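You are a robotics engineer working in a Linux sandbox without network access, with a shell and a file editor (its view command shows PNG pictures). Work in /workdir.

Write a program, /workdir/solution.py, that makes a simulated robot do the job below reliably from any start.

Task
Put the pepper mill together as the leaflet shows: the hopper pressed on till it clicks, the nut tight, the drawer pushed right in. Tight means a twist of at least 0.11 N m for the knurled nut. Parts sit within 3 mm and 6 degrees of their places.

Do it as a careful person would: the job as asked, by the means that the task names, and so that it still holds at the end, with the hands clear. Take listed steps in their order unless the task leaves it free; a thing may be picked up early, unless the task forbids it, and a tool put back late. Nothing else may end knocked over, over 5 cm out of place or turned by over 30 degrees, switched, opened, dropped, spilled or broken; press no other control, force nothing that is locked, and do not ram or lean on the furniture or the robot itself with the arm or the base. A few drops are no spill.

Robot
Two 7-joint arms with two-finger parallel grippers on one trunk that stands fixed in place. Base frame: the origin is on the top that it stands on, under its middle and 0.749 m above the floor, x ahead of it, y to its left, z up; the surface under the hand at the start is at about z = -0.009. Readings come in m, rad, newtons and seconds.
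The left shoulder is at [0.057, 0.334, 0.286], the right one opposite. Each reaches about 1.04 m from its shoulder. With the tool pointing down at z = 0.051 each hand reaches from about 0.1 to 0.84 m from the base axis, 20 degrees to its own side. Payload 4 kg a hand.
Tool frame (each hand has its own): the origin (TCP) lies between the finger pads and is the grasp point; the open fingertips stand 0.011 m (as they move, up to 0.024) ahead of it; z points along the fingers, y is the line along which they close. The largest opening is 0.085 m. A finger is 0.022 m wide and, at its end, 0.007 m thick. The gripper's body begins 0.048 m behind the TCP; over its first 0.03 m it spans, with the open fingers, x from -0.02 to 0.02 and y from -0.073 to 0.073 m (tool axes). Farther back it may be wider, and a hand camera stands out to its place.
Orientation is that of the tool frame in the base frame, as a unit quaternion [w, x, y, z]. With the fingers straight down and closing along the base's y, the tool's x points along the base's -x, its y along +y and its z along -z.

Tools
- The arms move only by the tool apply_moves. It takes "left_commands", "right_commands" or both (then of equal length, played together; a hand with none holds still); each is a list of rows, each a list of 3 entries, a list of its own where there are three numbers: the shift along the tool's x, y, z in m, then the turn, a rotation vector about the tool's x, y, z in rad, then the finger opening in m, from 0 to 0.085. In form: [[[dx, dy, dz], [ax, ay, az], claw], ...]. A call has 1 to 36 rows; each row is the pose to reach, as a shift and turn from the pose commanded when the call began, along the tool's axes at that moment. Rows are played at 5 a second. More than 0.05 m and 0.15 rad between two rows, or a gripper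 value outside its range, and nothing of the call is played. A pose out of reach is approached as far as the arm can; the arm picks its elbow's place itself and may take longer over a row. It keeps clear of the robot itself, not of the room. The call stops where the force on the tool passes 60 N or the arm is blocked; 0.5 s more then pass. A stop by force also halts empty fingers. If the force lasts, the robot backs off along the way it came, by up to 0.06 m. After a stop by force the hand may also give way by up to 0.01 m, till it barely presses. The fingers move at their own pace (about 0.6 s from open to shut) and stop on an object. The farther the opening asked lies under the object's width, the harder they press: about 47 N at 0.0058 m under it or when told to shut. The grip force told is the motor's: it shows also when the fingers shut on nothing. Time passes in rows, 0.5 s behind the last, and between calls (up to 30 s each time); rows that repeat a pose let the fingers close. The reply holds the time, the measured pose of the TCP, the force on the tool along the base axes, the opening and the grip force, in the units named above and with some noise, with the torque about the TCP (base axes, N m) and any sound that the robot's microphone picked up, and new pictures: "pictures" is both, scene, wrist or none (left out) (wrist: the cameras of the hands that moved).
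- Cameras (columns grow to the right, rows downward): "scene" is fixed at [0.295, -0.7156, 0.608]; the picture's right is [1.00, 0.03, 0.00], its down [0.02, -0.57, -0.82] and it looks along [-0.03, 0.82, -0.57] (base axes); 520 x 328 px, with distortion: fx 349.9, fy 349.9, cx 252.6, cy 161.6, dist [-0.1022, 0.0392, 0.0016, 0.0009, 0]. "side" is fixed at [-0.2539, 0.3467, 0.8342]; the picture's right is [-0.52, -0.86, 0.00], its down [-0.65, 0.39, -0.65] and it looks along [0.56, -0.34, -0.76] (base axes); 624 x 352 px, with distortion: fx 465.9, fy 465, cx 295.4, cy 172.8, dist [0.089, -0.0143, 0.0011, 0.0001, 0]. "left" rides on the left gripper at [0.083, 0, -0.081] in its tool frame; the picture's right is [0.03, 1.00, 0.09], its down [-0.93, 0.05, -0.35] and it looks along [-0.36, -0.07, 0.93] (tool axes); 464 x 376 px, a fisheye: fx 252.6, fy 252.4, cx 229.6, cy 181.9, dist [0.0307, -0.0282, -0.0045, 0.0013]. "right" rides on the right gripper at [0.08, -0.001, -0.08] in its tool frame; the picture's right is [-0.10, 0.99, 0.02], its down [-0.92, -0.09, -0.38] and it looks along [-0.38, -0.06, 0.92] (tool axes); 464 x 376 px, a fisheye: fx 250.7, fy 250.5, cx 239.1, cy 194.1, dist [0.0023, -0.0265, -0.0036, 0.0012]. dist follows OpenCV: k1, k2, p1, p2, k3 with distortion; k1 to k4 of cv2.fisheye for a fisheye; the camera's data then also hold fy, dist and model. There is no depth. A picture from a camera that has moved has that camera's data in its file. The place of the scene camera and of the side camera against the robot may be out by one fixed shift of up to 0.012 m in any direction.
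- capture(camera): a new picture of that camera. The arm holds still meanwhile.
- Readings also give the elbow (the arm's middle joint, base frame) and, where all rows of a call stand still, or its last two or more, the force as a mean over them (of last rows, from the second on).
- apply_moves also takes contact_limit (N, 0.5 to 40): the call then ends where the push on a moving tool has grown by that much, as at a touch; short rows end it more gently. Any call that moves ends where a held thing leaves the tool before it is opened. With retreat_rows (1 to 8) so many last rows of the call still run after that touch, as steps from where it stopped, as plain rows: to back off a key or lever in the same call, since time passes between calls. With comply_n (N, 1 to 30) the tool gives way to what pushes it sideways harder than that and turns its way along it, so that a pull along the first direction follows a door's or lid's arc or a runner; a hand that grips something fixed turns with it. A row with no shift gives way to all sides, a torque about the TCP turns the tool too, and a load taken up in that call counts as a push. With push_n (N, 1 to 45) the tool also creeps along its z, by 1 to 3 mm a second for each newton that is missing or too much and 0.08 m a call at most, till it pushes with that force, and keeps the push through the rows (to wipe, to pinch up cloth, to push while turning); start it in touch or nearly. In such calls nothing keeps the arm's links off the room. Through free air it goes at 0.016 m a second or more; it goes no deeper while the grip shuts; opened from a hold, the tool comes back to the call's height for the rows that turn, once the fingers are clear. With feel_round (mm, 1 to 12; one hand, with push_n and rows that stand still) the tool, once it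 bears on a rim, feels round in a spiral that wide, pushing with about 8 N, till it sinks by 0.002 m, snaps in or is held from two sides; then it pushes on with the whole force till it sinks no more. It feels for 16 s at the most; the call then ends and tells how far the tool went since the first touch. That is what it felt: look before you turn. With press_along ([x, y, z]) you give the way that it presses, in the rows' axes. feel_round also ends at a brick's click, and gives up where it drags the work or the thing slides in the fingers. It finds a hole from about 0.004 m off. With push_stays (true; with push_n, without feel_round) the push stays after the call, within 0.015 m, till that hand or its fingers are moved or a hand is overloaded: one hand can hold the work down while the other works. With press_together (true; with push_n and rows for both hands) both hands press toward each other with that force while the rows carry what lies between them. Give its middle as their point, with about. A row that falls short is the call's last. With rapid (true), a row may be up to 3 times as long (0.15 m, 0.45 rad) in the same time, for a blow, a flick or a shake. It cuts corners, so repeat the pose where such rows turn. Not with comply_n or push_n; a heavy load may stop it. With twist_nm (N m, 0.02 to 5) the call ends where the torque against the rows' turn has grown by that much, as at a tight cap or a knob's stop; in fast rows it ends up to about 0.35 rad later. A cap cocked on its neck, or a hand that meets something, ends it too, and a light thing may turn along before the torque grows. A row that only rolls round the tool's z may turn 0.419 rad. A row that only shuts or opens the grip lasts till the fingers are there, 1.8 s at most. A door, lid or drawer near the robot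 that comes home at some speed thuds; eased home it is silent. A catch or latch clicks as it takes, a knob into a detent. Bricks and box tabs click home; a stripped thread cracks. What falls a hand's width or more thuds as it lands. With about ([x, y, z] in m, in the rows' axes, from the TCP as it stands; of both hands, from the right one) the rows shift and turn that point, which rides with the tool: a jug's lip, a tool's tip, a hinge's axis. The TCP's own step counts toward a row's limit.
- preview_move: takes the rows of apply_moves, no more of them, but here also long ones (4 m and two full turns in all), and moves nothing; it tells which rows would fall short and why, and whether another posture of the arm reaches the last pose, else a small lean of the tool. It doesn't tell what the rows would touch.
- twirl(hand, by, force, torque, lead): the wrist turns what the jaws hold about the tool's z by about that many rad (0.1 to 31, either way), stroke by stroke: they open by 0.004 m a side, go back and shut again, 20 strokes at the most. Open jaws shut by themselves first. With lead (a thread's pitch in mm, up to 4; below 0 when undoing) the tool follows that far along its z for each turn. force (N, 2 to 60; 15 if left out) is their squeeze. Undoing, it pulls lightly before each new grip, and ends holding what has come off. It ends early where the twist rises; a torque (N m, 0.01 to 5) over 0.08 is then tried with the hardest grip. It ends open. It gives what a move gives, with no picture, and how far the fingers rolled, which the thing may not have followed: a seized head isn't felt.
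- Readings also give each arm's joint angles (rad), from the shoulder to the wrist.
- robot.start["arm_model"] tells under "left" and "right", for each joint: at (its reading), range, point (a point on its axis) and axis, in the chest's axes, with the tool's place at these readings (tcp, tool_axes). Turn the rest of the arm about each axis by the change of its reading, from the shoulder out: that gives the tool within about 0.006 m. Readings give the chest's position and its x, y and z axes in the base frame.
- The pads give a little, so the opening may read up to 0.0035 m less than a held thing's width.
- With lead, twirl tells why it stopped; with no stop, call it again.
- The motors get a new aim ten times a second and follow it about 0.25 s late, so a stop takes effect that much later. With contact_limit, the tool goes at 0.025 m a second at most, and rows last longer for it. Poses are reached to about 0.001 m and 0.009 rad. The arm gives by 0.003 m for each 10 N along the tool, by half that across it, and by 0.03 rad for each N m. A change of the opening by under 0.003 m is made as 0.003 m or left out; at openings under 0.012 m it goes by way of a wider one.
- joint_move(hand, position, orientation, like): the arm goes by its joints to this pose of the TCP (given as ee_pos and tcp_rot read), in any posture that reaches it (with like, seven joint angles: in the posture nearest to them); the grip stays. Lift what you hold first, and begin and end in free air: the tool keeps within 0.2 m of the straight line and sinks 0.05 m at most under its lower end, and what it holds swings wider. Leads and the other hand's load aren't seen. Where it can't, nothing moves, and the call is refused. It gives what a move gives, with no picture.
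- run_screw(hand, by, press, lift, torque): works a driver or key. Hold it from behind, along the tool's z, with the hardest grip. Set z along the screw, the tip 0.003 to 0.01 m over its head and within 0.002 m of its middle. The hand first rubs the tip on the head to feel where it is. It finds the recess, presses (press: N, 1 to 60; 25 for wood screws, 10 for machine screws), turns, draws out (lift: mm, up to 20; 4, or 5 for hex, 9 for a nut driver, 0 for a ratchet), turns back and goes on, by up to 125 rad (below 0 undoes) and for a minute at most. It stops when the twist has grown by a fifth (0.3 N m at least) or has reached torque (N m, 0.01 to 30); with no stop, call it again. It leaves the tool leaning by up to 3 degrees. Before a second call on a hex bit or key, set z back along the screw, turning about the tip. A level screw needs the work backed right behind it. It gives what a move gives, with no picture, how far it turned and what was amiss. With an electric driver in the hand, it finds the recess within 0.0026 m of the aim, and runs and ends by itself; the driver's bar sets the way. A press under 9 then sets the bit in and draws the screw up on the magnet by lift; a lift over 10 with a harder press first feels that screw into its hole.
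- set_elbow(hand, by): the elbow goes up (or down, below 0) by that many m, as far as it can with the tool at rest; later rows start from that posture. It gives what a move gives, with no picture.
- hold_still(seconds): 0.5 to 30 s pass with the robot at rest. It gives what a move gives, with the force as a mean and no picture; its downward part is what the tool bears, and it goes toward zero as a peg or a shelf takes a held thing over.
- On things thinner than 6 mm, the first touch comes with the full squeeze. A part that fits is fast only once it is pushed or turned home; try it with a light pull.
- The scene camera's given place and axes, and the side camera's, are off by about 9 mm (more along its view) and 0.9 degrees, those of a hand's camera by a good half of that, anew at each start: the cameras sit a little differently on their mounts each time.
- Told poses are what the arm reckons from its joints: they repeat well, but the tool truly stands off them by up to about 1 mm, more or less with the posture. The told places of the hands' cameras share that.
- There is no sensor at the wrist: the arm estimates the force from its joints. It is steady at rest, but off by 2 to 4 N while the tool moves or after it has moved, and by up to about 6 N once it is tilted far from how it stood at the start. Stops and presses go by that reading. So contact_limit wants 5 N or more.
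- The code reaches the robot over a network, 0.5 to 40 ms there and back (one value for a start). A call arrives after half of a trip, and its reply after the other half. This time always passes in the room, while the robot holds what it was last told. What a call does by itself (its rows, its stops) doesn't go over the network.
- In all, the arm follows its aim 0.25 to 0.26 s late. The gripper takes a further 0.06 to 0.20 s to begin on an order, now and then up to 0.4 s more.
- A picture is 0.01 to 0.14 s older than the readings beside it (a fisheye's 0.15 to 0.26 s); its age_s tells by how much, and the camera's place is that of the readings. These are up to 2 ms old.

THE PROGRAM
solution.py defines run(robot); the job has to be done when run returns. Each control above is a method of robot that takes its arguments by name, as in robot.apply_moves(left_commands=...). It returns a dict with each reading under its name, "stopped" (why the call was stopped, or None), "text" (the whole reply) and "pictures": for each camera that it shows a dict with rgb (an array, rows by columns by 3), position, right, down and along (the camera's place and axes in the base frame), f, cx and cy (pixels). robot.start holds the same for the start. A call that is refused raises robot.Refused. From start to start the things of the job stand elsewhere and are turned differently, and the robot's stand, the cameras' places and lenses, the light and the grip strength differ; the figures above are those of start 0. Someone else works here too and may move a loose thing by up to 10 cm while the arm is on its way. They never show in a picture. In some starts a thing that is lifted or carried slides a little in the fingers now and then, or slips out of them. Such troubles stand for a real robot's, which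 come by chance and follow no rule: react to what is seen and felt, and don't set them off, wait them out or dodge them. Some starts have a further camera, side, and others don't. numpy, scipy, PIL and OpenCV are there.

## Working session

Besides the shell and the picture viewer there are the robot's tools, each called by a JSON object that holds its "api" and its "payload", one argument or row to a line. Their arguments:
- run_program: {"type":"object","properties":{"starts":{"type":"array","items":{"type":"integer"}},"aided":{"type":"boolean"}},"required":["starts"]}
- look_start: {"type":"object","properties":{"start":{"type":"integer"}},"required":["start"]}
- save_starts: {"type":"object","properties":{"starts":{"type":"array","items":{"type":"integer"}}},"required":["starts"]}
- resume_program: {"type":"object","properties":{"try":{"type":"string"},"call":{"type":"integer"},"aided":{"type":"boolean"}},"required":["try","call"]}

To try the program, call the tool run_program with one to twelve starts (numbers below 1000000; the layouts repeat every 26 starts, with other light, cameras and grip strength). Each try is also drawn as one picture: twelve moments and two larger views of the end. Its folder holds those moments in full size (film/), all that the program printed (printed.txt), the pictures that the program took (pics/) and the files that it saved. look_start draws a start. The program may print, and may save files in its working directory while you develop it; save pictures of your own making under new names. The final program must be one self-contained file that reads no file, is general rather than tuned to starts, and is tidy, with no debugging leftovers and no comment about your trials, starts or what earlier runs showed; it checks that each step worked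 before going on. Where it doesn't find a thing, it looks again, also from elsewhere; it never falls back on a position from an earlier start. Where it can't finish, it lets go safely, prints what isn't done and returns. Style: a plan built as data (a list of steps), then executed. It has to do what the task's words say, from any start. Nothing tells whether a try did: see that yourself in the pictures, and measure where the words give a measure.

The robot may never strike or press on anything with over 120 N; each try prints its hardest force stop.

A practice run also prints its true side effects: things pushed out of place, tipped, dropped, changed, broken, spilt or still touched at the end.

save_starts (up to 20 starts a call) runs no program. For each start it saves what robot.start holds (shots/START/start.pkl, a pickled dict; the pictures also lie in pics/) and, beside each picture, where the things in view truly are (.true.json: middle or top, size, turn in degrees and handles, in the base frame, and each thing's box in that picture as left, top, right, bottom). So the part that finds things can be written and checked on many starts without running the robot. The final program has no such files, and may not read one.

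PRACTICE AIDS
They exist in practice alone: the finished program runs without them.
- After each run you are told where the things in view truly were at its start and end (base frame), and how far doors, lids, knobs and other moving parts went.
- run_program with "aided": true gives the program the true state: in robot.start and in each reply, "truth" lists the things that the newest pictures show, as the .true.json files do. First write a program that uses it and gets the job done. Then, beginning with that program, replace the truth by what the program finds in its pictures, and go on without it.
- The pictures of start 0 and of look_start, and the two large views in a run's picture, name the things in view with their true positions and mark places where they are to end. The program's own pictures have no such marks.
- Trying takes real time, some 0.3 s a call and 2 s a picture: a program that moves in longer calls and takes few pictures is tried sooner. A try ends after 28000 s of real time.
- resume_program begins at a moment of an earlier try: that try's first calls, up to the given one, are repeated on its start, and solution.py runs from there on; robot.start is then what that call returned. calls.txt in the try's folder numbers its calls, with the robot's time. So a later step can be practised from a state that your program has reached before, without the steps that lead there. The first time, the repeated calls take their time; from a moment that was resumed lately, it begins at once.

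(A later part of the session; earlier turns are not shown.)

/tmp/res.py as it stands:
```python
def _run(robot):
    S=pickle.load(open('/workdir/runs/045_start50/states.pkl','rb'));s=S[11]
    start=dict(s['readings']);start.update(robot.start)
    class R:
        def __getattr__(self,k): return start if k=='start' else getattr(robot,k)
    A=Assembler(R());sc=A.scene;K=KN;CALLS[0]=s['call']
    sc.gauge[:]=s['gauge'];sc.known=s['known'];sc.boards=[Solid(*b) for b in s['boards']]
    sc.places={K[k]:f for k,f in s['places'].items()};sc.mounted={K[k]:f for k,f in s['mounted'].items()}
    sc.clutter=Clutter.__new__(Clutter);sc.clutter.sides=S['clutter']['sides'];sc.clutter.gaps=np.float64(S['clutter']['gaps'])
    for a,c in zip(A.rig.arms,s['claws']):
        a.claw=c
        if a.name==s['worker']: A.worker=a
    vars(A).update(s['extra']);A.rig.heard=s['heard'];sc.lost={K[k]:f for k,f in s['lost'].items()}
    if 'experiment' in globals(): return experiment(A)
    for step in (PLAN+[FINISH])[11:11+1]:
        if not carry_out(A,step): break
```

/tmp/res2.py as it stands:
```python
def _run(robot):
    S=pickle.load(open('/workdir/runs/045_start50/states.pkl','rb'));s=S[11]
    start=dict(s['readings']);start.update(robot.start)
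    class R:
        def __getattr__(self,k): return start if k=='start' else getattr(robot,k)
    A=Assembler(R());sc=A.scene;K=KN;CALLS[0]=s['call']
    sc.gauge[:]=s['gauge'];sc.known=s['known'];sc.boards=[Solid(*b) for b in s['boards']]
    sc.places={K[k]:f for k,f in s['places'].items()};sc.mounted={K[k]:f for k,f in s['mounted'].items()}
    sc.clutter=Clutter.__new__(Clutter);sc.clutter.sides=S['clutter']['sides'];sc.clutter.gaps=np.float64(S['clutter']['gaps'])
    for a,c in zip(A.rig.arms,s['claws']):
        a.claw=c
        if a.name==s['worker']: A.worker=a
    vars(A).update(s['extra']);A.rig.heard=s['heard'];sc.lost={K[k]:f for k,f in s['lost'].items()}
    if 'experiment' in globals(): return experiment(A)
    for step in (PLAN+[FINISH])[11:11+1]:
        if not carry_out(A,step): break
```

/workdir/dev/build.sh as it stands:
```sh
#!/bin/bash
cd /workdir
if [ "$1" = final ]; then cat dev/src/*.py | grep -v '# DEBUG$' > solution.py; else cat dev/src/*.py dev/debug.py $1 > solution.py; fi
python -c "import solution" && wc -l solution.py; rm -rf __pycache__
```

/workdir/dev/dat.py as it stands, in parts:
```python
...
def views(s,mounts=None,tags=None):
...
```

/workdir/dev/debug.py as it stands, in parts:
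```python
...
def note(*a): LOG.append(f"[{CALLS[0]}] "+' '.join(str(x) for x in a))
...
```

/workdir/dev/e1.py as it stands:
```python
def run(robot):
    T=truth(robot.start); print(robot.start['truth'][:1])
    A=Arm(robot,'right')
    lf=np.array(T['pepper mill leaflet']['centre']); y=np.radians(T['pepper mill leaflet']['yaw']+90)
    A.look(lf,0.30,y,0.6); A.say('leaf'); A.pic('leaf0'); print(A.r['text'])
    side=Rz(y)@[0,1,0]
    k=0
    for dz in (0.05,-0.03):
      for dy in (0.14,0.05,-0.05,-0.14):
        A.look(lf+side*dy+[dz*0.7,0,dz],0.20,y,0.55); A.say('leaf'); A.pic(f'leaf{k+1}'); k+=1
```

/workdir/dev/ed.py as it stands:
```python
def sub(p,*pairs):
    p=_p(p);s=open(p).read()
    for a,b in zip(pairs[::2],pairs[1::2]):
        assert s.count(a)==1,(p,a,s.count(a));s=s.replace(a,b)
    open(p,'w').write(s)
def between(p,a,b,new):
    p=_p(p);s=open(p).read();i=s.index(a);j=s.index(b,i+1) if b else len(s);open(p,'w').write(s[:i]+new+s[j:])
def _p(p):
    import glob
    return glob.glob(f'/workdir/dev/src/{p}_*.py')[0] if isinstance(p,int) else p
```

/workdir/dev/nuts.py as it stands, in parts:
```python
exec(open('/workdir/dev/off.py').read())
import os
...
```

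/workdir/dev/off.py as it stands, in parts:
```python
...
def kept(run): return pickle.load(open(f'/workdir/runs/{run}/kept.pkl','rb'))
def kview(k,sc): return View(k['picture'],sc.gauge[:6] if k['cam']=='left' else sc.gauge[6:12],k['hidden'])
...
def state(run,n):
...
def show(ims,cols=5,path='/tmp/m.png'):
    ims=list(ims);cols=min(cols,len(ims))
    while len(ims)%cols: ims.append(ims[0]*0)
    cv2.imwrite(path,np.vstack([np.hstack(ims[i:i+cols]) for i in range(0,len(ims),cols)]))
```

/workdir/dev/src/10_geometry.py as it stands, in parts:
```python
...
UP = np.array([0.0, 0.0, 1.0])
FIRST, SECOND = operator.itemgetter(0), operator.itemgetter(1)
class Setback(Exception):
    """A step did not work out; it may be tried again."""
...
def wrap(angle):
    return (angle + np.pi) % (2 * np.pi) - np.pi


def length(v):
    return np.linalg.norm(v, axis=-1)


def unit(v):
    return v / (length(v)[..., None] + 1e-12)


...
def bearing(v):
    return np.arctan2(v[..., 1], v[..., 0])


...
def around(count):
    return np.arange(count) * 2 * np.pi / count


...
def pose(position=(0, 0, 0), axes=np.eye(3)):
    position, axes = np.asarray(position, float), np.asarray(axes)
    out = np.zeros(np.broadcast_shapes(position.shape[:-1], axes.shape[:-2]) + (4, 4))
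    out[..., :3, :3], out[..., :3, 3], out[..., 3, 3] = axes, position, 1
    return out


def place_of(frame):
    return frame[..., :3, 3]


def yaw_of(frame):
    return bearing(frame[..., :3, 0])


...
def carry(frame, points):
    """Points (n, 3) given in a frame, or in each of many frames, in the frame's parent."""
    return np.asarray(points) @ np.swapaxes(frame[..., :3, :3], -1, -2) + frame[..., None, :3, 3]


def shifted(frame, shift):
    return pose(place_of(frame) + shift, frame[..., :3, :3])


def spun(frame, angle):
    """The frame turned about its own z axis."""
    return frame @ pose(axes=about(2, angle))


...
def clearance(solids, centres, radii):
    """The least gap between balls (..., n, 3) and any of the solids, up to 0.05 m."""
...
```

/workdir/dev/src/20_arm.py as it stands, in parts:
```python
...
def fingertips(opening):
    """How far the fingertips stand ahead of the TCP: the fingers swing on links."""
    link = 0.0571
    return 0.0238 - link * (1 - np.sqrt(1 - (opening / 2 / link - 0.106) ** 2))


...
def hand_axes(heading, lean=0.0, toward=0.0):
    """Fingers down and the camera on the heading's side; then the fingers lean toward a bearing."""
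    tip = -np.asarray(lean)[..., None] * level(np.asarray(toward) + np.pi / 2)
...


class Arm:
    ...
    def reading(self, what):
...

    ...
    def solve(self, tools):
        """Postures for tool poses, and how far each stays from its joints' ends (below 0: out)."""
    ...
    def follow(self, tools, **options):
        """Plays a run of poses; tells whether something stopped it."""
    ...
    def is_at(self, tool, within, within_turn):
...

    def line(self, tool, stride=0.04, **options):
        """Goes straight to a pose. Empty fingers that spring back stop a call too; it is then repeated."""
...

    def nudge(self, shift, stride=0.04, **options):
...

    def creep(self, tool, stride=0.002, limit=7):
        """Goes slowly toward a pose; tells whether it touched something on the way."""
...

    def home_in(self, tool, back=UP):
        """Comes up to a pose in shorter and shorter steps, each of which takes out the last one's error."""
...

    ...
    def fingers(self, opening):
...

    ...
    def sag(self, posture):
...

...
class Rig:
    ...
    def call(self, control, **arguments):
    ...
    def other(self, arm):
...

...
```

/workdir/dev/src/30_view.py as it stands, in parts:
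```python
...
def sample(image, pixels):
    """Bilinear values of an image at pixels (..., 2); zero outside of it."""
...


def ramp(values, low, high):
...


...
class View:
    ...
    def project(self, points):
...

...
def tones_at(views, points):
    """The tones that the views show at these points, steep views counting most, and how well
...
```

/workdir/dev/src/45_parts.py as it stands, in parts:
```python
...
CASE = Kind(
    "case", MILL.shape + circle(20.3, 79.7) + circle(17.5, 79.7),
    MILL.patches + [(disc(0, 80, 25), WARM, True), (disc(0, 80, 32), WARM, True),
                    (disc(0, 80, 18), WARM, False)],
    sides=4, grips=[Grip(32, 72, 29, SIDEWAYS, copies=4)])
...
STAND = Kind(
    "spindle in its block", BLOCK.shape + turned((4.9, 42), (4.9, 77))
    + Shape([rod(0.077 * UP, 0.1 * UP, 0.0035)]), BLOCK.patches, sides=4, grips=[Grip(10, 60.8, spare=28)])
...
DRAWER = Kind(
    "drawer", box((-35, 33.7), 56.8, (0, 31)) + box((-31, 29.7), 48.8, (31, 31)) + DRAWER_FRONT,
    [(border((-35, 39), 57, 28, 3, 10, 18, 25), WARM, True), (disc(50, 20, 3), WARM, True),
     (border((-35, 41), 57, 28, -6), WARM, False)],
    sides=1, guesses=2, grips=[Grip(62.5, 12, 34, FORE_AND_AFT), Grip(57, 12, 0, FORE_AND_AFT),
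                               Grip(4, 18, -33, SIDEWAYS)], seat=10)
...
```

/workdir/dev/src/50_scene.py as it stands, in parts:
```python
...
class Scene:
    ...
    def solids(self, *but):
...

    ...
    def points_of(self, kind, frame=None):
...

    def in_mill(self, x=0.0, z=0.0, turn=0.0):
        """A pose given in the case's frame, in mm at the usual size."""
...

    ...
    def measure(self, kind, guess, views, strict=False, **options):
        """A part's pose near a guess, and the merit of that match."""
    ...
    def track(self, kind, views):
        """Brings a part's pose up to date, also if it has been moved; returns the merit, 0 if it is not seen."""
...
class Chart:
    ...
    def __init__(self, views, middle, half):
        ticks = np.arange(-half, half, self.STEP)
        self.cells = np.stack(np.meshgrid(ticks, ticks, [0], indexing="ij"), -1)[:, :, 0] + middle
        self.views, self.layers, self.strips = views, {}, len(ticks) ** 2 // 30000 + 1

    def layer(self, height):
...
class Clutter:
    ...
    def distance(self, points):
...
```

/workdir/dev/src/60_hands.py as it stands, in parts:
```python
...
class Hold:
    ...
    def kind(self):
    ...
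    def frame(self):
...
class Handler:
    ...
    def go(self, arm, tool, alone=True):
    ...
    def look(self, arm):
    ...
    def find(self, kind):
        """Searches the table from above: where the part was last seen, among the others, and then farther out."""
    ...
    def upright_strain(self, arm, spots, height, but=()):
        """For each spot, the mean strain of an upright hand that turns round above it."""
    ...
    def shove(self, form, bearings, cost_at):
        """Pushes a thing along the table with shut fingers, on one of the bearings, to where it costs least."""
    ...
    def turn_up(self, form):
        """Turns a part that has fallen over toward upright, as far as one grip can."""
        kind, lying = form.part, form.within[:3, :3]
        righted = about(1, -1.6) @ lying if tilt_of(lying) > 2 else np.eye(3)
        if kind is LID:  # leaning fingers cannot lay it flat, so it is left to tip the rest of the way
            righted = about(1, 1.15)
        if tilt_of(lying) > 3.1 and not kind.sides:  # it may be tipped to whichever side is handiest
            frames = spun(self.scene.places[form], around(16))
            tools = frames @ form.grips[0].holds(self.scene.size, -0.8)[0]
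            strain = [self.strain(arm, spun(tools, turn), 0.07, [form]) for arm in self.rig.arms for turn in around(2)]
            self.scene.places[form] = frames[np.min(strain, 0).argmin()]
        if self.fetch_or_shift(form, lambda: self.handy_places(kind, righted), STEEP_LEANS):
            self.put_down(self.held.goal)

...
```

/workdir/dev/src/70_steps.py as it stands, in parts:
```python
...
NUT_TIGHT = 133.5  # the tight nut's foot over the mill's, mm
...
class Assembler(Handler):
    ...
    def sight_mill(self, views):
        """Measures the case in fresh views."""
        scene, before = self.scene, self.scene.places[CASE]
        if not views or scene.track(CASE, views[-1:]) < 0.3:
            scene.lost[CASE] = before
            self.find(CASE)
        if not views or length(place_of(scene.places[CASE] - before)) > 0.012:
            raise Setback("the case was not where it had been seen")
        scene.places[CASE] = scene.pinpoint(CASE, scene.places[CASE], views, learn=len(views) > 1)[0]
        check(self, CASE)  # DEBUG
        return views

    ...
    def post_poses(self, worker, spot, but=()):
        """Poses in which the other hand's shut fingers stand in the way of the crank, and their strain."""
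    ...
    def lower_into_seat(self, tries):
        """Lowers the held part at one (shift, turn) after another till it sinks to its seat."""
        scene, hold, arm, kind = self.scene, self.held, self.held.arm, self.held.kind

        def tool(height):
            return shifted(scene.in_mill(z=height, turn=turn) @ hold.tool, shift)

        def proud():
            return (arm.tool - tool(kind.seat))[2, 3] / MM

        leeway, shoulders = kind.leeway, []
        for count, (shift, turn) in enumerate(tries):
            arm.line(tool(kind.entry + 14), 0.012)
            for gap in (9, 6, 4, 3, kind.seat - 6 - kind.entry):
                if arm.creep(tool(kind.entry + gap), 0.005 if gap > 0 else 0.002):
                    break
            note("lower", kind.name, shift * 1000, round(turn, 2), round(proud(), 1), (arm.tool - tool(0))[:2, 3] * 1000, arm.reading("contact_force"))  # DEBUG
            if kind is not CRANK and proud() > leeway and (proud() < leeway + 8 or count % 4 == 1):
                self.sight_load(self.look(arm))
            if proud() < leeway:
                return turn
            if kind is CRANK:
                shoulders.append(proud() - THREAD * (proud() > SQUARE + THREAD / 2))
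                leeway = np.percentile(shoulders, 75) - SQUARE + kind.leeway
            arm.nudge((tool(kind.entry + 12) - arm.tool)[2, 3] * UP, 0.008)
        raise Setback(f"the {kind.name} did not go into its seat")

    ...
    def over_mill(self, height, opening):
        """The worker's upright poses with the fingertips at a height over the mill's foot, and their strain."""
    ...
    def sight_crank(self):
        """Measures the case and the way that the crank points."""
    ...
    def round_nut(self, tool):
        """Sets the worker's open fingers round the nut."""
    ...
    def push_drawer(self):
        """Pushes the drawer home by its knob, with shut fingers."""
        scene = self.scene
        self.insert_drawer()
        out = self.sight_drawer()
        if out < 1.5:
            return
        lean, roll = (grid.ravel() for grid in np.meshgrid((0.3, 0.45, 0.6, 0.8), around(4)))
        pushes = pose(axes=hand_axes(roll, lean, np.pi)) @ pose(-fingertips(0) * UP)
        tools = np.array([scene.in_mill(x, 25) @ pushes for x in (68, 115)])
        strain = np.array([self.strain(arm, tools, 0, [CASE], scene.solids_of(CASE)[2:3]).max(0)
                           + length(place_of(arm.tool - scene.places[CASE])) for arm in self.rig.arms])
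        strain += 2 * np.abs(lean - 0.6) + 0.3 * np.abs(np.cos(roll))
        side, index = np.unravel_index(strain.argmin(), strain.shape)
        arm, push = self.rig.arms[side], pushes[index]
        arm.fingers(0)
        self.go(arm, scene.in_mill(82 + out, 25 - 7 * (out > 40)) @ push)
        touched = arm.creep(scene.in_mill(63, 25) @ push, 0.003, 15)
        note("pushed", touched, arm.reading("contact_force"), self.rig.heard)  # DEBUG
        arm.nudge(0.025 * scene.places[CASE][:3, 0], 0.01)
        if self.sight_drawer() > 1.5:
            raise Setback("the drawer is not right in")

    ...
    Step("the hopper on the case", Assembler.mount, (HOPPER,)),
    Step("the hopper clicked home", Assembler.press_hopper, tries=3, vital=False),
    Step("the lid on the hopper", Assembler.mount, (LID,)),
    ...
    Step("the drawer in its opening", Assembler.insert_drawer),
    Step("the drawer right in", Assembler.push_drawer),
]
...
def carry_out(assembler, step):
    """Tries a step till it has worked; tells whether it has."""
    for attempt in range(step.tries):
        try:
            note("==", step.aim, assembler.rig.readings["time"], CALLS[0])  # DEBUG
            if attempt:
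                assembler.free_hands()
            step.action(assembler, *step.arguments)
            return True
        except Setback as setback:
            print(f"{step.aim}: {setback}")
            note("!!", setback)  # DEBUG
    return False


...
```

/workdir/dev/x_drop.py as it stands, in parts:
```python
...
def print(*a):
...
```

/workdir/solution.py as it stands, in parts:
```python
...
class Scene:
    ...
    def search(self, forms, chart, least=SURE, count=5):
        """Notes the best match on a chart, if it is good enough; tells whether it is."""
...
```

View /tmp/m.png

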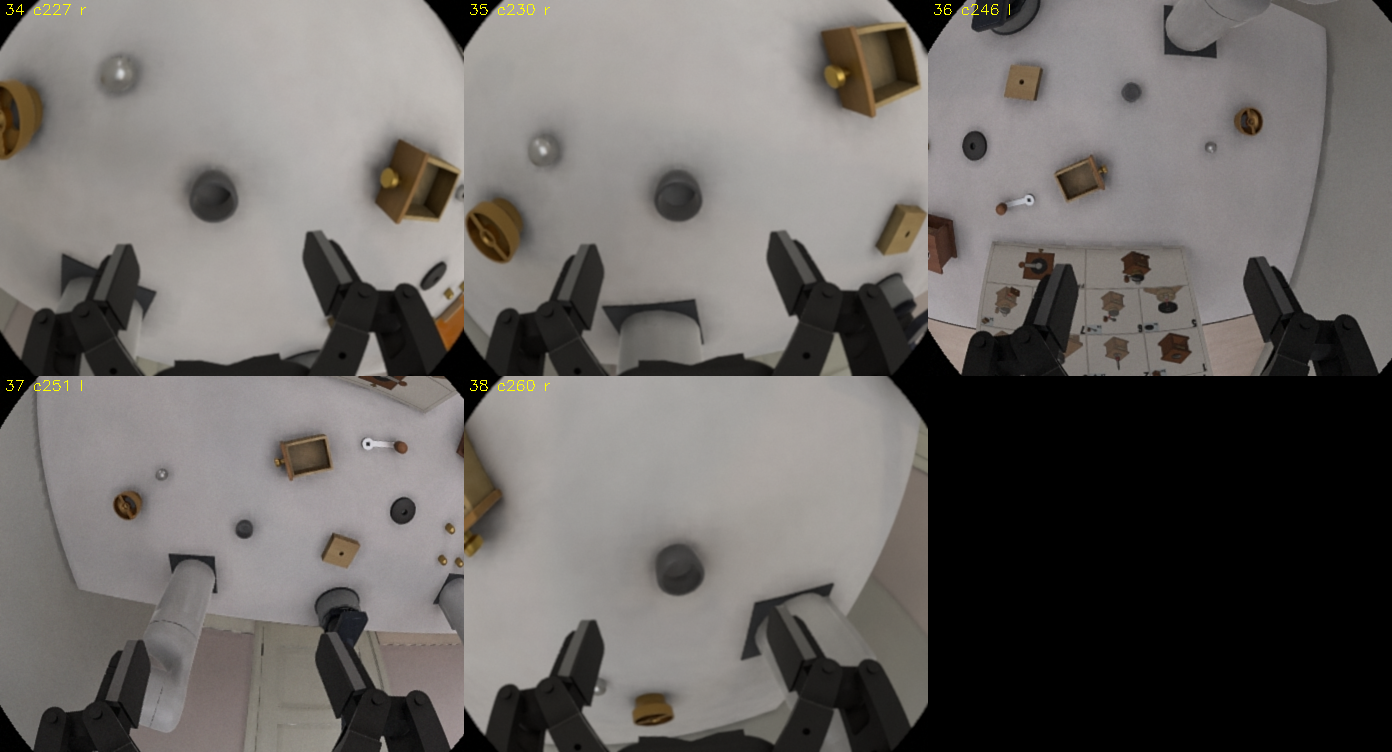

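```bash
cd /workdir/dev; cat > /tmp/e.py <<'E'
exec(open('/workdir/dev/ed.py').read())
sub(70,'''        if not views or scene.track(CASE, views[-1:]) < 0.3:
            scene.lost[CASE] = before
            self.find(CASE)
        if not views or length(place_of(scene.places[CASE] - before)) > 0.012:
            raise Setback("the case was not where it had been seen")
''','''        merit = scene.track(CASE, views[-1:]) if views else 0
        shift = length(place_of(scene.places[CASE] - before))
        doubtful = not merit or merit < 0.3 and shift > 0.004
        if doubtful:
            scene.lost[CASE] = before
            self.find(CASE)
        if doubtful or shift > 0.012:
            raise Setback("the case was not where it had been seen")
''','''            arm.line(tool(kind.entry + 14), 0.012)
''','''            arm.line(tool(kind.entry + 14), 0.012)
            if not arm.is_at(tool(kind.entry + 14), 0.006, 0.05):
                raise Setback(f"the {arm.name} hand did not get over the mill")
''','''Assembler.press_hopper, tries=3''','''Assembler.press_hopper, tries=6''')
E
python /tmp/e.py; grep -h "\] twirl" ../runs/0[45]*/log.txt | cut -d' ' -f3- | cut -c1-40 | sed 's/[0-9.-]\+//g' | cut -c1-28| sort | uniq -c
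cat > /tmp/a.py <<'E'
exec(open('/workdir/dev/off.py').read())
ims=[]
for r in sorted(glob.glob('/workdir/runs/050*/kept.pkl'))+sorted(glob.glob('/workdir/runs/045*/kept.pkl'))[:7]:
    run=r.split('/')[3];K=kept(run)[:14];A,sc=state(run,2);t=K[-1]['truth']['pepper mill leaflet'];c=np.array(t['centre'])
    b=min(sc.boards,key=lambda b:length(place_of(b.frame)-c));F=b.frame.copy();F[:3,3]+=0.05*F[:3,2]
    F[:3,3]+=F[:3,0]*((c-F[:3,3])@F[:3,0])
    g=np.mgrid[-0.21:0.21:0.0009,0.17:-0.17:-0.0009,0:1].T[0];P=carry(F,g.reshape(-1,3)).reshape(g.shape)
    vs=[kview(k,sc) for k in K]
    v=max(vs,key=lambda v:(sample(v.usable,v.project(P[::10,::10])).mean())**3*(unit(v.place-c)@F[:3,2])/length(v.place-c))
    im=sample(np.ascontiguousarray(v.rgb[:,:,::-1]),v.project(P));im=np.uint8(255*np.clip(im/np.percentile(im,97),0,1));cv2.putText(im,run,(3,13),0,0.45,(0,0,255),1);ims.append(im)
show(ims,4)
E
python /tmp/a.py
```

```text
      1 None  [      ] [ ]
      2 None  [     ] [ 
      1 None  [     ] [  
      3 None  [     ] [   
      1 None  [     ] [  ] 
      4 None  [    ] [  
      2 None  [    ] [   
      2 None  [    ] [    
      2 None  [    ] [   ]
      3 None  [    ] [  ] 
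      2 None  [    ] [ ]
      2 None  [    ] [ ] 
      1 None  [   ] [ 
      3 None  [   ] [  
      5 None  [   ] [   
      4 None  [   ] [    
      7 None  [   ] [   ]
      3 None  [   ] [  ] 
      3 None  [   ] [ ]
      5 None  [  ] [  
      1 None  [  ] [   
      2 None  [  ] [    
      4 None  [  ] [   ]
      1 None  [  ] [  ] 
      1 None  [  ] [ ]
      1 None  [  ] [ ] 
     44 the twist at the wrist rose 
```

View /tmp/m.png

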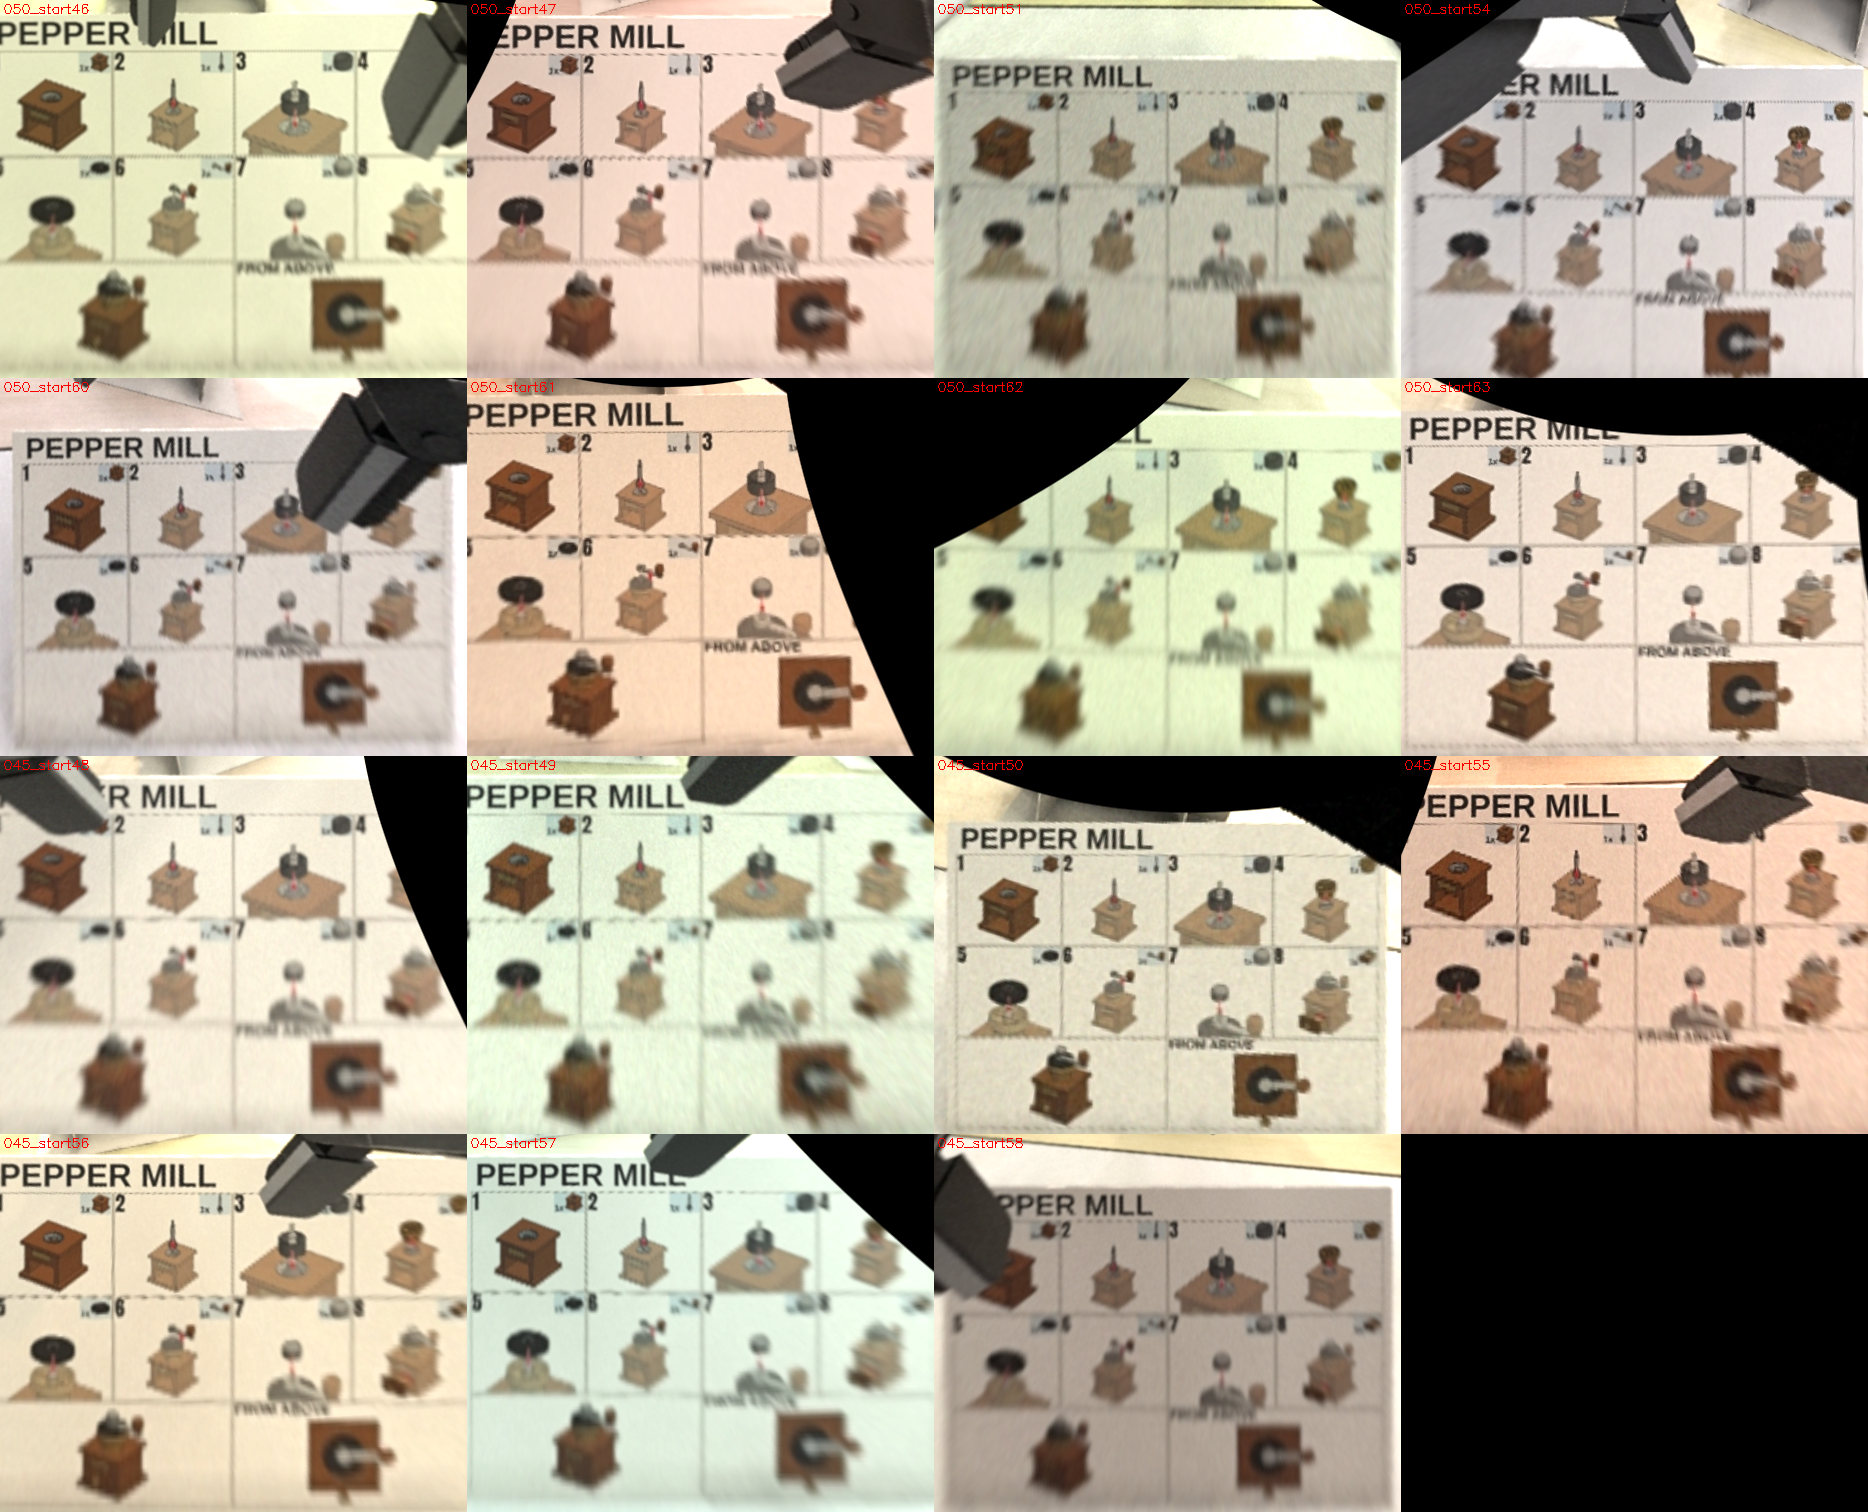

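```bash
cd /workdir/dev; grep -h "\] twirl" ../runs/050_start63/log.txt ../runs/050_start61/log.txt | cut -c1-260; cat > x_nut.py <<'E'
def experiment(A):
    sc=A.scene;arm=A.worker;helper=A.rig.other(arm)
    crank=A.sight_crank()
    def rel():
        return round(np.degrees(wrap(np.radians(TRUTH['knurled nut']['yaw']-TRUTH['crank']['yaw'])))),TRUTH['crank']['yaw']
    print(rel())
    posts, strain = A.post_poses(arm, place_of(sc.places[CASE]))
    ahead = (yaw_of(crank) - bearing(-posts[:, :3, 2])) % (2 * np.pi)
    strain += -0.2*ahead+ 8 * (np.abs(wrap(ahead)) < 0.6)
    post = posts[strain.argmin()];helper.fingers(0);A.go(helper, shifted(post, 0.05 * UP));helper.home_in(post)
    for tq in (0.06,0.11,0.14,0.17,0.2,0.25,0.3,0.4):
        middle = place_of(sc.in_mill(z=NUT_TIGHT+2)) + fingertips(0.0215) * UP
        A.round_nut(pose(middle, hand_axes(bearing(middle - arm.shoulder))))
        r=A.rig.call("twirl", hand=arm.name, by=-6.5 if tq<0.07 else -1.5, force=20, torque=tq, lead=-0.01)
        arm.fingers(0.034);arm.nudge(0.05 * UP, 0.015);sc.track(CASE, [A.look(arm)])
        print(tq,str(r['stopped'])[:90],r.get('fingers rolled'),rel())
        if not r['stopped'] and tq>0.1: break
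E
./resume.sh runs/050_start63 14 14 dev/x_nut.py
```

```text
[488] twirl None 12.008 [-2.2 -0.2 -2.3] [0.01 0.  ] 
[501] twirl None 12.008 [-0.2 -0.7 -1.5] [0.   0.01] 
[514] twirl None 12.008 [-1.8  1.2 -1.4] [0.   0.01] 
[528] twirl the twist at the wrist rose to the torque asked for 7.592 [ 0.8 -3.4 -0.8] [-0.    0.01] 
[540] twirl the twist at the wrist rose to the torque asked for 0.035 [ 1.5 -2.2  0.2] [ 0.   -0.01] 
[491] twirl None 12.008 [-0.7  2.7 -0.7] [-0.   -0.01] 
[506] twirl None 12.008 [ 0.5  0.5 -1.6] [ 0. -0.] 
[521] twirl None 12.008 [-0.5  0.9 -1.5] [0.01 0.  ] 
[536] twirl the twist at the wrist rose to the torque asked for 0.733 [-1.1 -1.8 -0.4] [ 0.01 -0.01] 
[547] twirl the twist at the wrist rose to the torque asked for 0.14 [-0.4 -1.5 -0.1] [ 0.   -0.01] 
2444 solution.py
call 597
```

{"api": "resume_program", "payload": {
  "try": "050_start63",
  "call": 597,
  "aided": true
}}

```text
start 63: the program ran to its end; ended at 1129 s after 47 calls; force stops 0; side effects: the hand isn't clear of mill crank; mill nut was turned back after it was tightened; picture: runs/051_start63/film.png
truly, at the start (base frame, m): pepper mill case middle [0.419, -0.033, 0.032], turned 49.0 degrees; grinder spindle middle [0.44, -0.184, 0.044], turned -47.0 degrees; burr ring middle [0.187, -0.209, 0.003], turned -46.0 degrees; hopper lid middle [0.424, -0.275, -0.001], turned -162.0 degrees; crank middle [0.589, -0.117, 0.01], turned 131.0 degrees; pepper drawer middle [0.325, -0.227, 0.011], turned -27.0 degrees; brass hopper middle [0.137, -0.125, 0.01], turned 148.0 degrees; knurled nut middle [0.215, -0.023, 0.002], turned 134.0 degrees; pepper mill leaflet middle [0.455, 0.181, 0.131], turned 13.0 degrees; spindle block middle [0.44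, -0.184, 0.004], turned -11.0 degrees; brass finial middle [0.727, -0.188, 0.005], turned 45.0 degrees; brass finial middle [0.672, -0.135, 0.005], turned -17.0 degrees
truly, at the end (base frame, m): pepper mill case middle [0.428, -0.041, 0.032], turned 43.0 degrees; grinder spindle middle [0.428, -0.041, 0.085], turned 87.0 degrees; burr ring middle [0.428, -0.04, 0.07], turned -60.0 degrees; hopper lid middle [0.428, -0.041, 0.107], turned 156.0 degrees; crank middle [0.4, -0.037, 0.127], turned 173.0 degrees; pepper drawer middle [0.325, -0.227, 0.011], turned -27.0 degrees; brass hopper middle [0.428, -0.041, 0.086], turned 138.0 degrees; knurled nut middle [0.427, -0.041, 0.129], turned -129.0 degrees; spindle block middle [0.44, -0.184, 0.004], turned -11.0 degrees; pepper mill leaflet middle [0.455, 0.181, 0.131], turned 13.0 degrees; pillar candle middle [0.701, -0.03, 0.027], turned 12.0 degrees; brass finial middle [0.672, -0.135, 0.005], turned -17.0 degrees; brass finial middle [0.727, -0.188, 0.005], turned 45.0 degrees; brass finial middle [0.749, -0.148, 0.005], turned -4.0 degrees; wide pane middle [0.806, -0.072, 0.052], turned 67.0 degrees; brass finial middle [0.798, -0.182, 0.005], turned 22.0 degrees
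(-48, 42.0)
0.06 the twist at the wrist rose to the torque asked for -2.269 (-25, 172.0)
0.11 None -1.501 (58, 173.0)
```

```bash
cd /workdir/dev; python - <<'E'
s=open('x_nut.py').read()
s=s[:s.index('    for tq in')]+'''    gap=(2*np.pi-ahead[strain.argmin()])-0.6
    runs = spun(A.over_mill(NUT_TIGHT + 3, 0.0215)[0][:, None], -np.linspace(0,gap+1,20))
    run=runs[(A.strain(arm, runs, 0.034, [CASE]).max(1)+100*(np.ptp(arm.solve(runs)[0][..., 6], axis=1) > 4)).argmin()]
    A.round_nut(run[0]);arm.fingers(0.012)
    arm.follow(spun(run[0],-np.linspace(0,gap,20)));A.look(arm);print(rel());out=[]
    for i in range(44):
        arm.follow(spun(run[0],-gap-np.array([0.02*i+0.01,0.02*i+0.02,0.02*i+0.02,0.02*i+0.02])))
        t=arm.reading('wrist_torque')[2];A.look(arm);out.append(f"{t:.2f} {rel()}")
    print('; '.join(out))
'''
open('x_nut.py','w').write(s)
E
./resume.sh runs/050_start63 14 14 dev/x_nut.py
```

```text
2446 solution.py
call 597
```

{"api": "resume_program", "payload": {
  "try": "050_start63",
  "call": 597,
  "aided": true
}}

```text
start 63: the program ran to its end; ended at 1157 s after 121 calls; force stops 0; side effects: mill nut is still touched; mill crank is still touched; mill nut was turned back after it was tightened; picture: runs/052_start63/film.png
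truly, at the start (base frame, m): pepper mill case middle [0.419, -0.033, 0.032], turned 49.0 degrees; grinder spindle middle [0.44, -0.184, 0.044], turned -47.0 degrees; burr ring middle [0.187, -0.209, 0.003], turned -46.0 degrees; hopper lid middle [0.424, -0.275, -0.001], turned -162.0 degrees; crank middle [0.589, -0.117, 0.01], turned 131.0 degrees; pepper drawer middle [0.325, -0.227, 0.011], turned -27.0 degrees; brass hopper middle [0.137, -0.125, 0.01], turned 148.0 degrees; knurled nut middle [0.215, -0.023, 0.002], turned 134.0 degrees; pepper mill leaflet middle [0.455, 0.181, 0.131], turned 13.0 degrees; spindle block middle [0.44, -0.184, 0.004], turned -11.0 degrees; brass finial middle [0.727, -0.188, 0.005], turned 45.0 degrees; brass finial middle [0.672, -0.135, 0.005], turned -17.0 degrees
truly, at the end (base frame, m): pepper mill case middle [0.429, -0.043, 0.032], turned 43.0 degrees; hopper lid middle [0.429, -0.042, 0.107], turned 157.0 degrees; crank middle [0.401, -0.038, 0.127], turned 171.0 degrees; pepper drawer middle [0.325, -0.227, 0.011], turned -27.0 degrees; brass hopper middle [0.429, -0.043, 0.086], turned 138.0 degrees; knurled nut middle [0.428, -0.043, 0.129], turned 163.0 degrees; spindle block middle [0.44, -0.184, 0.004], turned -11.0 degrees; pepper mill leaflet middle [0.455, 0.181, 0.131], turned 13.0 degrees; brass finial middle [0.672, -0.135, 0.005], turned -17.0 degrees; pillar candle middle [0.701, -0.03, 0.027], turned 12.0 degrees; brass finial middle [0.727, -0.188, 0.005], turned 45.0 degrees; brass finial middle [0.749, -0.148, 0.005], turned -4.0 degrees; wide pane middle [0.806, -0.072, 0.052], turned 67.0 degrees; brass finial middle [0.798, -0.182, 0.005], turned 22.0 degrees; wide pane middle [0.842, -0.088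, 0.052], turned 67.0 degrees
(-48, 42.0)
(-40, 153.0)
-0.05 (-41, 155.0); -0.07 (-40, 156.0); -0.10 (-40, 157.0); -0.04 (-41, 158.0); -0.08 (-40, 159.0); -0.11 (-40, 160.0); -0.04 (-41, 162.0); -0.05 (-41, 163.0); -0.08 (-41, 164.0); -0.07 (-40, 165.0); -0.09 (-40, 166.0); -0.12 (-40, 167.0); -0.11 (-40, 168.0); -0.08 (-40, 169.0); -0.10 (-41, 171.0); -0.10 (-41, 172.0); -0.17 (-40, 172.0); -0.21 (-39, 172.0); -0.18 (-37, 172.0); -0.16 (-36, 172.0); -0.20 (-35, 172.0); -0.19 (-34, 172.0); -0.28 (-33, 172.0); -0.28 (-32, 172.0); -0.28 (-30, 171.0); -0.30 (-28, 171.0); -0.34 (-27, 171.0); -0.30 (-26, 171.0); -0.31 (-25, 171.0); -0.28 (-24, 171.0); -0.19 (-23, 171.0); -0.20 (-22, 171.0); -0.09 (-20, 171.0); -0.13 (-19, 171.0); -0.13 (-19, 172.0); -0.16 (-18, 172.0); -0.12 (-17, 172.0); -0.14 (-16, 172.0); -0.16 (-15, 172.0); -0.12 (-12, 171.0); -0.10 (-11, 171.0); -0.16 (-10, 171.0); -0.13 (-9, 171.0); -0.10 (-8, 171.0)
```

```bash
cd /workdir/dev; ./build.sh final; cat > lint.py <<'E'
import ast,re,collections
src=open('/workdir/solution.py').read();T=ast.parse(src)
words=collections.Counter(re.findall(r'[A-Za-z_]\w*',src))
for n in ast.walk(T):
    if isinstance(n,(ast.FunctionDef,ast.ClassDef)) and words[n.name]<2 and not n.name.startswith('__'): print('unused def',n.name)
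    if isinstance(n,ast.FunctionDef):
        st={x.id for x in ast.walk(n) if isinstance(x,ast.Name) and isinstance(x.ctx,ast.Store)}|{a.arg for a in n.args.args}
        ld={x.id for x in ast.walk(n) if isinstance(x,ast.Name) and isinstance(x.ctx,ast.Load)}
        if st-ld-{'_'}: print(n.name,'unused',st-ld-{'_'})
for n in T.body:
    if isinstance(n,(ast.Assign,ast.Import,ast.ImportFrom)):
        for x in ast.walk(n):
            name=x.id if isinstance(x,ast.Name) and isinstance(x.ctx,ast.Store) else x.asname or x.name if isinstance(x,ast.alias) else None
            if name and words[name]<2: print('unused',name)
print([w for w in ('note','check','keep','logged','CALLS','BREAK','truth','DEBUG','open') if re.search(r'\b'+w+r'[\(\[]',src)])
for i,l in enumerate(src.split('\n')):
    if len(l)>110: print(len(l),l.strip())
E
python lint.py
```

```text
2323 solution.py
push_drawer unused {'touched'}
[]
112 """Where the way up from a pose ends, and the room that it lacks; it slants to pass the robot's body."""
115 if self.sag(posture) < 0.08 and stray[2] < 0.5 and stray[4:].max() < 1.2 and self.is_at(tool, 0.015, 0.05):
113 (border((-72, 52), 46, 7, 0), BUSY, False), (border((-72, 52), 46, 7, 0), GREY, False)])
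111 return [solid.moved(frame, self.size) for part, frame in frames.items() for solid in part.shape.solids]
113 points, directions, sharp = shape.outline(carry(np.linalg.inv(now), [view.place])[0] / self.size)
116 step = np.linalg.solve(known, prior @ np.r_[change, self.gauge - before][:len(prior)] + weighted @ miss)
116 frame, merit = max((self.measure(form, each, views, strict=True) for each in turns), key=SECOND)
113 """Brings a part's pose up to date, also if it has been moved; returns the merit, 0 if it is not seen."""
117 strips = [tones_at(self.views, strip + height * UP) for strip in np.array_split(self.cells, self.strips)]
112 columns = [(*each.shoulder[:2], z, 0.048) for each in self.rig.arms for z in np.arange(0.04, 0.3, 0.04)]
114 """Searches the table from above: where the part was last seen, among the others, and then farther out."""
117 spots = spots[np.argsort(np.minimum(length(spots - place_of(last)), 0.1 + length(spots - place_of(middle))))]
122 doubts += (away > 0.03 and scene.clutter.distance(place_of(frame)[None])[0] < 0) - 0.6 * (away < 0.07)
113 views = self.tour(lambda arm: self.opposite_viewpoints(arm, self.top_of(STAND, scene.places[BLOCK])))
112 """Pushes a thing along the table with shut fingers, on one of the bearings, to where it costs least."""
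115 tips = middle + (((points - middle) @ way).min() - 0.016) * way + np.outer(0.002 + 0.01 * lean, UP)
113 return np.min([self.upright_strain(arm, place_of(frames), 0.03, [form]) for arm in self.rig.arms], 0) * 3
113 rest = cost + (self.strain(arm, goals @ hold, opening - 0.008, [form]).max(1) + goal_costs).min()
117 self.shove(form, yaw_of(self.scene.places[CASE]) + around(16), functools.partial(self.awkwardness, form))
119 strain = [self.strain(arm, spun(tools, turn), 0.07, [form]) for arm in self.rig.arms for turn in around(2)]
114 """After a setback: lifts the hands off the work and, unless it is worth keeping, puts their load down."""
113 costs = [costs + self.upright_strain(arm, spots, 0.03) + 2 * length(spots - place_of(scene.places[CASE]))
111 min((self.viewpoint(arm, top + 0.07 * level(face + turn), face + turn) for turn in (0, 0.4, -0.4)),
112 tools = pose(spot + (141 * UP - 47 * level(toward)) * MM * size, hand_axes(toward + roll, lean, toward))
112 sweep = worker.solids(over, 0.08) + [rod(place_of(over) + 0.068 * UP, place_of(over) + 0.2 * UP, 0.105)]
116 gap = clearance(self.scene.solids(*but) + [self.scene.clutter], self.scene.points_of(DRAWER, lane[:, 0]), 0)
114 spots, costs = np.vstack([place_of(here), spots]), np.r_[-1.5, costs + 3 * length(spots - place_of(here))]
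115 costs += 20 * ramp(length(spots - place_of(scene.places[spindle])) + 0.04 * (spindle is STAND), 0.14, 0.11)
119 upright = np.array([sum(self.upright_strain(arm, spots, z, gone) for z in (0.06, 0.11, 0.21)) for arm in arms])
117 costs += 0.5 * np.min([self.strain(arm, scene.places[spindle] @ holds, 0.026, [spindle, CASE]).min() + strain
112 for arm, strain in zip(arms, upright)], 0).clip(None, 18) + 0.05 * upright.max(0)
111 """Picks a part up so that it can follow a route in the mill; if need be, by way of a handier place."""
112 """The worker's upright poses with the fingertips at a height over the mill's foot, and their strain."""
112 stop = str(self.rig.call("twirl", hand=arm.name, by=12, force=20, torque=0.22, lead=1.0)["stopped"])
111 (self.viewpoint(arm, target, front + turn) for turn in (0, 0.5, -0.5, 1.0, -1.0)), key=FIRST)[:2]))
```

```bash
cd /workdir/dev; cat > /tmp/e.py <<'E'
exec(open('/workdir/dev/ed.py').read())
sub(20,'''        if self.sag(posture) < 0.08 and stray[2] < 0.5 and stray[4:].max() < 1.2 and self.is_at(tool, 0.015, 0.05):
''','''        upright = self.sag(posture) < 0.08 and stray[2] < 0.5 and stray[4:].max() < 1.2
        if upright and self.is_at(tool, 0.015, 0.05):
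''')
sub(50,'''            step = np.linalg.solve(known, prior @ np.r_[change, self.gauge - before][:len(prior)] + weighted @ miss)
''','''            so_far = np.r_[change, self.gauge - before][:len(prior)]
            step = np.linalg.solve(known, prior @ so_far + weighted @ miss)
''','''                    frame, merit = max((self.measure(form, each, views, strict=True) for each in turns), key=SECOND)
''','''                    fits = [self.measure(form, each, views, strict=True) for each in turns]
                    frame, merit = max(fits, key=SECOND)
''','''            strips = [tones_at(self.views, strip + height * UP) for strip in np.array_split(self.cells, self.strips)]
''','''            strips = [tones_at(self.views, strip + height * UP) for strip in self.strips]
''','''        self.views, self.layers, self.strips = views, {}, len(ticks) ** 2 // 30000 + 1
''','''        self.strips = np.array_split(self.cells, len(ticks) ** 2 // 30000 + 1)
        self.views, self.layers = views, {}
''')
sub(60,'''        spots = spots[np.argsort(np.minimum(length(spots - place_of(last)), 0.1 + length(spots - place_of(middle))))]
''','''        remoteness = np.minimum(length(spots - place_of(last)), 0.1 + length(spots - place_of(middle)))
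        spots = spots[np.argsort(remoteness)]
''','''                    doubts += (away > 0.03 and scene.clutter.distance(place_of(frame)[None])[0] < 0) - 0.6 * (away < 0.07)
''','''                    taken = scene.clutter.distance(place_of(frame)[None])[0] < 0
                    doubts += (taken and away > 0.03) - 0.6 * (away < 0.07)
''','''                tips = middle + (((points - middle) @ way).min() - 0.016) * way + np.outer(0.002 + 0.01 * lean, UP)
''','''                behind = middle + (((points - middle) @ way).min() - 0.016) * way
                tips = behind + np.outer(0.002 + 0.01 * lean, UP)
''','''            self.shove(form, yaw_of(self.scene.places[CASE]) + around(16), functools.partial(self.awkwardness, form))
''','''            bearings = np.r_[yaw_of(self.scene.places[CASE]) + around(12), around(4)]
            self.shove(form, bearings, functools.partial(self.awkwardness, form))
''','''            tools = frames @ form.grips[0].holds(self.scene.size, -0.8)[0]
            strain = [self.strain(arm, spun(tools, turn), 0.07, [form]) for arm in self.rig.arms for turn in around(2)]
''','''            tools = frames @ form.grips[0].holds(self.scene.size, -0.8)[0]
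            strain = [self.strain(arm, spun(tools, turn), 0.07, [form])
                      for arm in self.rig.arms for turn in around(2)]
''')
sub(70,'''        gap = clearance(self.scene.solids(*but) + [self.scene.clutter], self.scene.points_of(DRAWER, lane[:, 0]), 0)
''','''        solids = self.scene.solids(*but) + [self.scene.clutter]
        gap = clearance(solids, self.scene.points_of(DRAWER, lane[:, 0]), 0)
''','''        spots, costs = np.vstack([place_of(here), spots]), np.r_[-1.5, costs + 3 * length(spots - place_of(here))]
        costs += 2 * ramp(spots[:, 0], 0.25, 0.1)
        costs += 20 * ramp(length(spots - place_of(scene.places[spindle])) + 0.04 * (spindle is STAND), 0.14, 0.11)
        upright = np.array([sum(self.upright_strain(arm, spots, z, gone) for z in (0.06, 0.11, 0.21)) for arm in arms])
        holds = np.vstack([spindle.grips[0].holds(scene.size, lean) for lean in (0, 0.3, -0.3)])
        costs += 0.5 * np.min([self.strain(arm, scene.places[spindle] @ holds, 0.026, [spindle, CASE]).min() + strain
                               for arm, strain in zip(arms, upright)], 0).clip(None, 18) + 0.05 * upright.max(0)
''','''        costs = np.r_[-1.5, costs + 3 * length(spots - place_of(here))]
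        spots = np.vstack([place_of(here), spots])
        from_spindle = length(spots - place_of(scene.places[spindle])) + 0.04 * (spindle is STAND)
        costs += 2 * ramp(spots[:, 0], 0.25, 0.1) + 20 * ramp(from_spindle, 0.14, 0.11)
        upright = np.array([sum(self.upright_strain(arm, spots, z, gone) for z in (0.06, 0.11, 0.21))
                            for arm in arms])
        holds = np.vstack([spindle.grips[0].holds(scene.size, lean) for lean in (0, 0.3, -0.3)])
        taking = [[self.strain(arm, scene.places[spindle] @ holds, 0.026, [spindle, CASE]).min()] for arm in arms]
        costs += 0.5 * (upright + taking).min(0).clip(None, 18) + 0.05 * upright.max(0)
''','''        touched = arm.creep(scene.in_mill(63, 25) @ push, 0.003, 15)
        note("pushed", touched, ''','''        arm.creep(scene.in_mill(63, 25) @ push, 0.003, 15)
        note("pushed", bool(self.rig.reply["stopped"]), ''',
'''        except Setback as setback:
            print(f"{step.aim}: {setback}")
''','''        except Exception as setback:  # whatever goes wrong, the hands must still be brought clear
            print(f"{step.aim}: {setback}")
            if not isinstance(setback, Setback): note("CRASH", traceback.format_exc()); print("CRASH")  # DEBUG
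''','''Assembler.push_drawer),''','''Assembler.push_drawer, tries=6),''')
E
python /tmp/e.py; ./build.sh final; python lint.py | awk '$1>114 || $1+0==0'; ./build.sh
```

```text
2335 solution.py
[]
2424 solution.py
```

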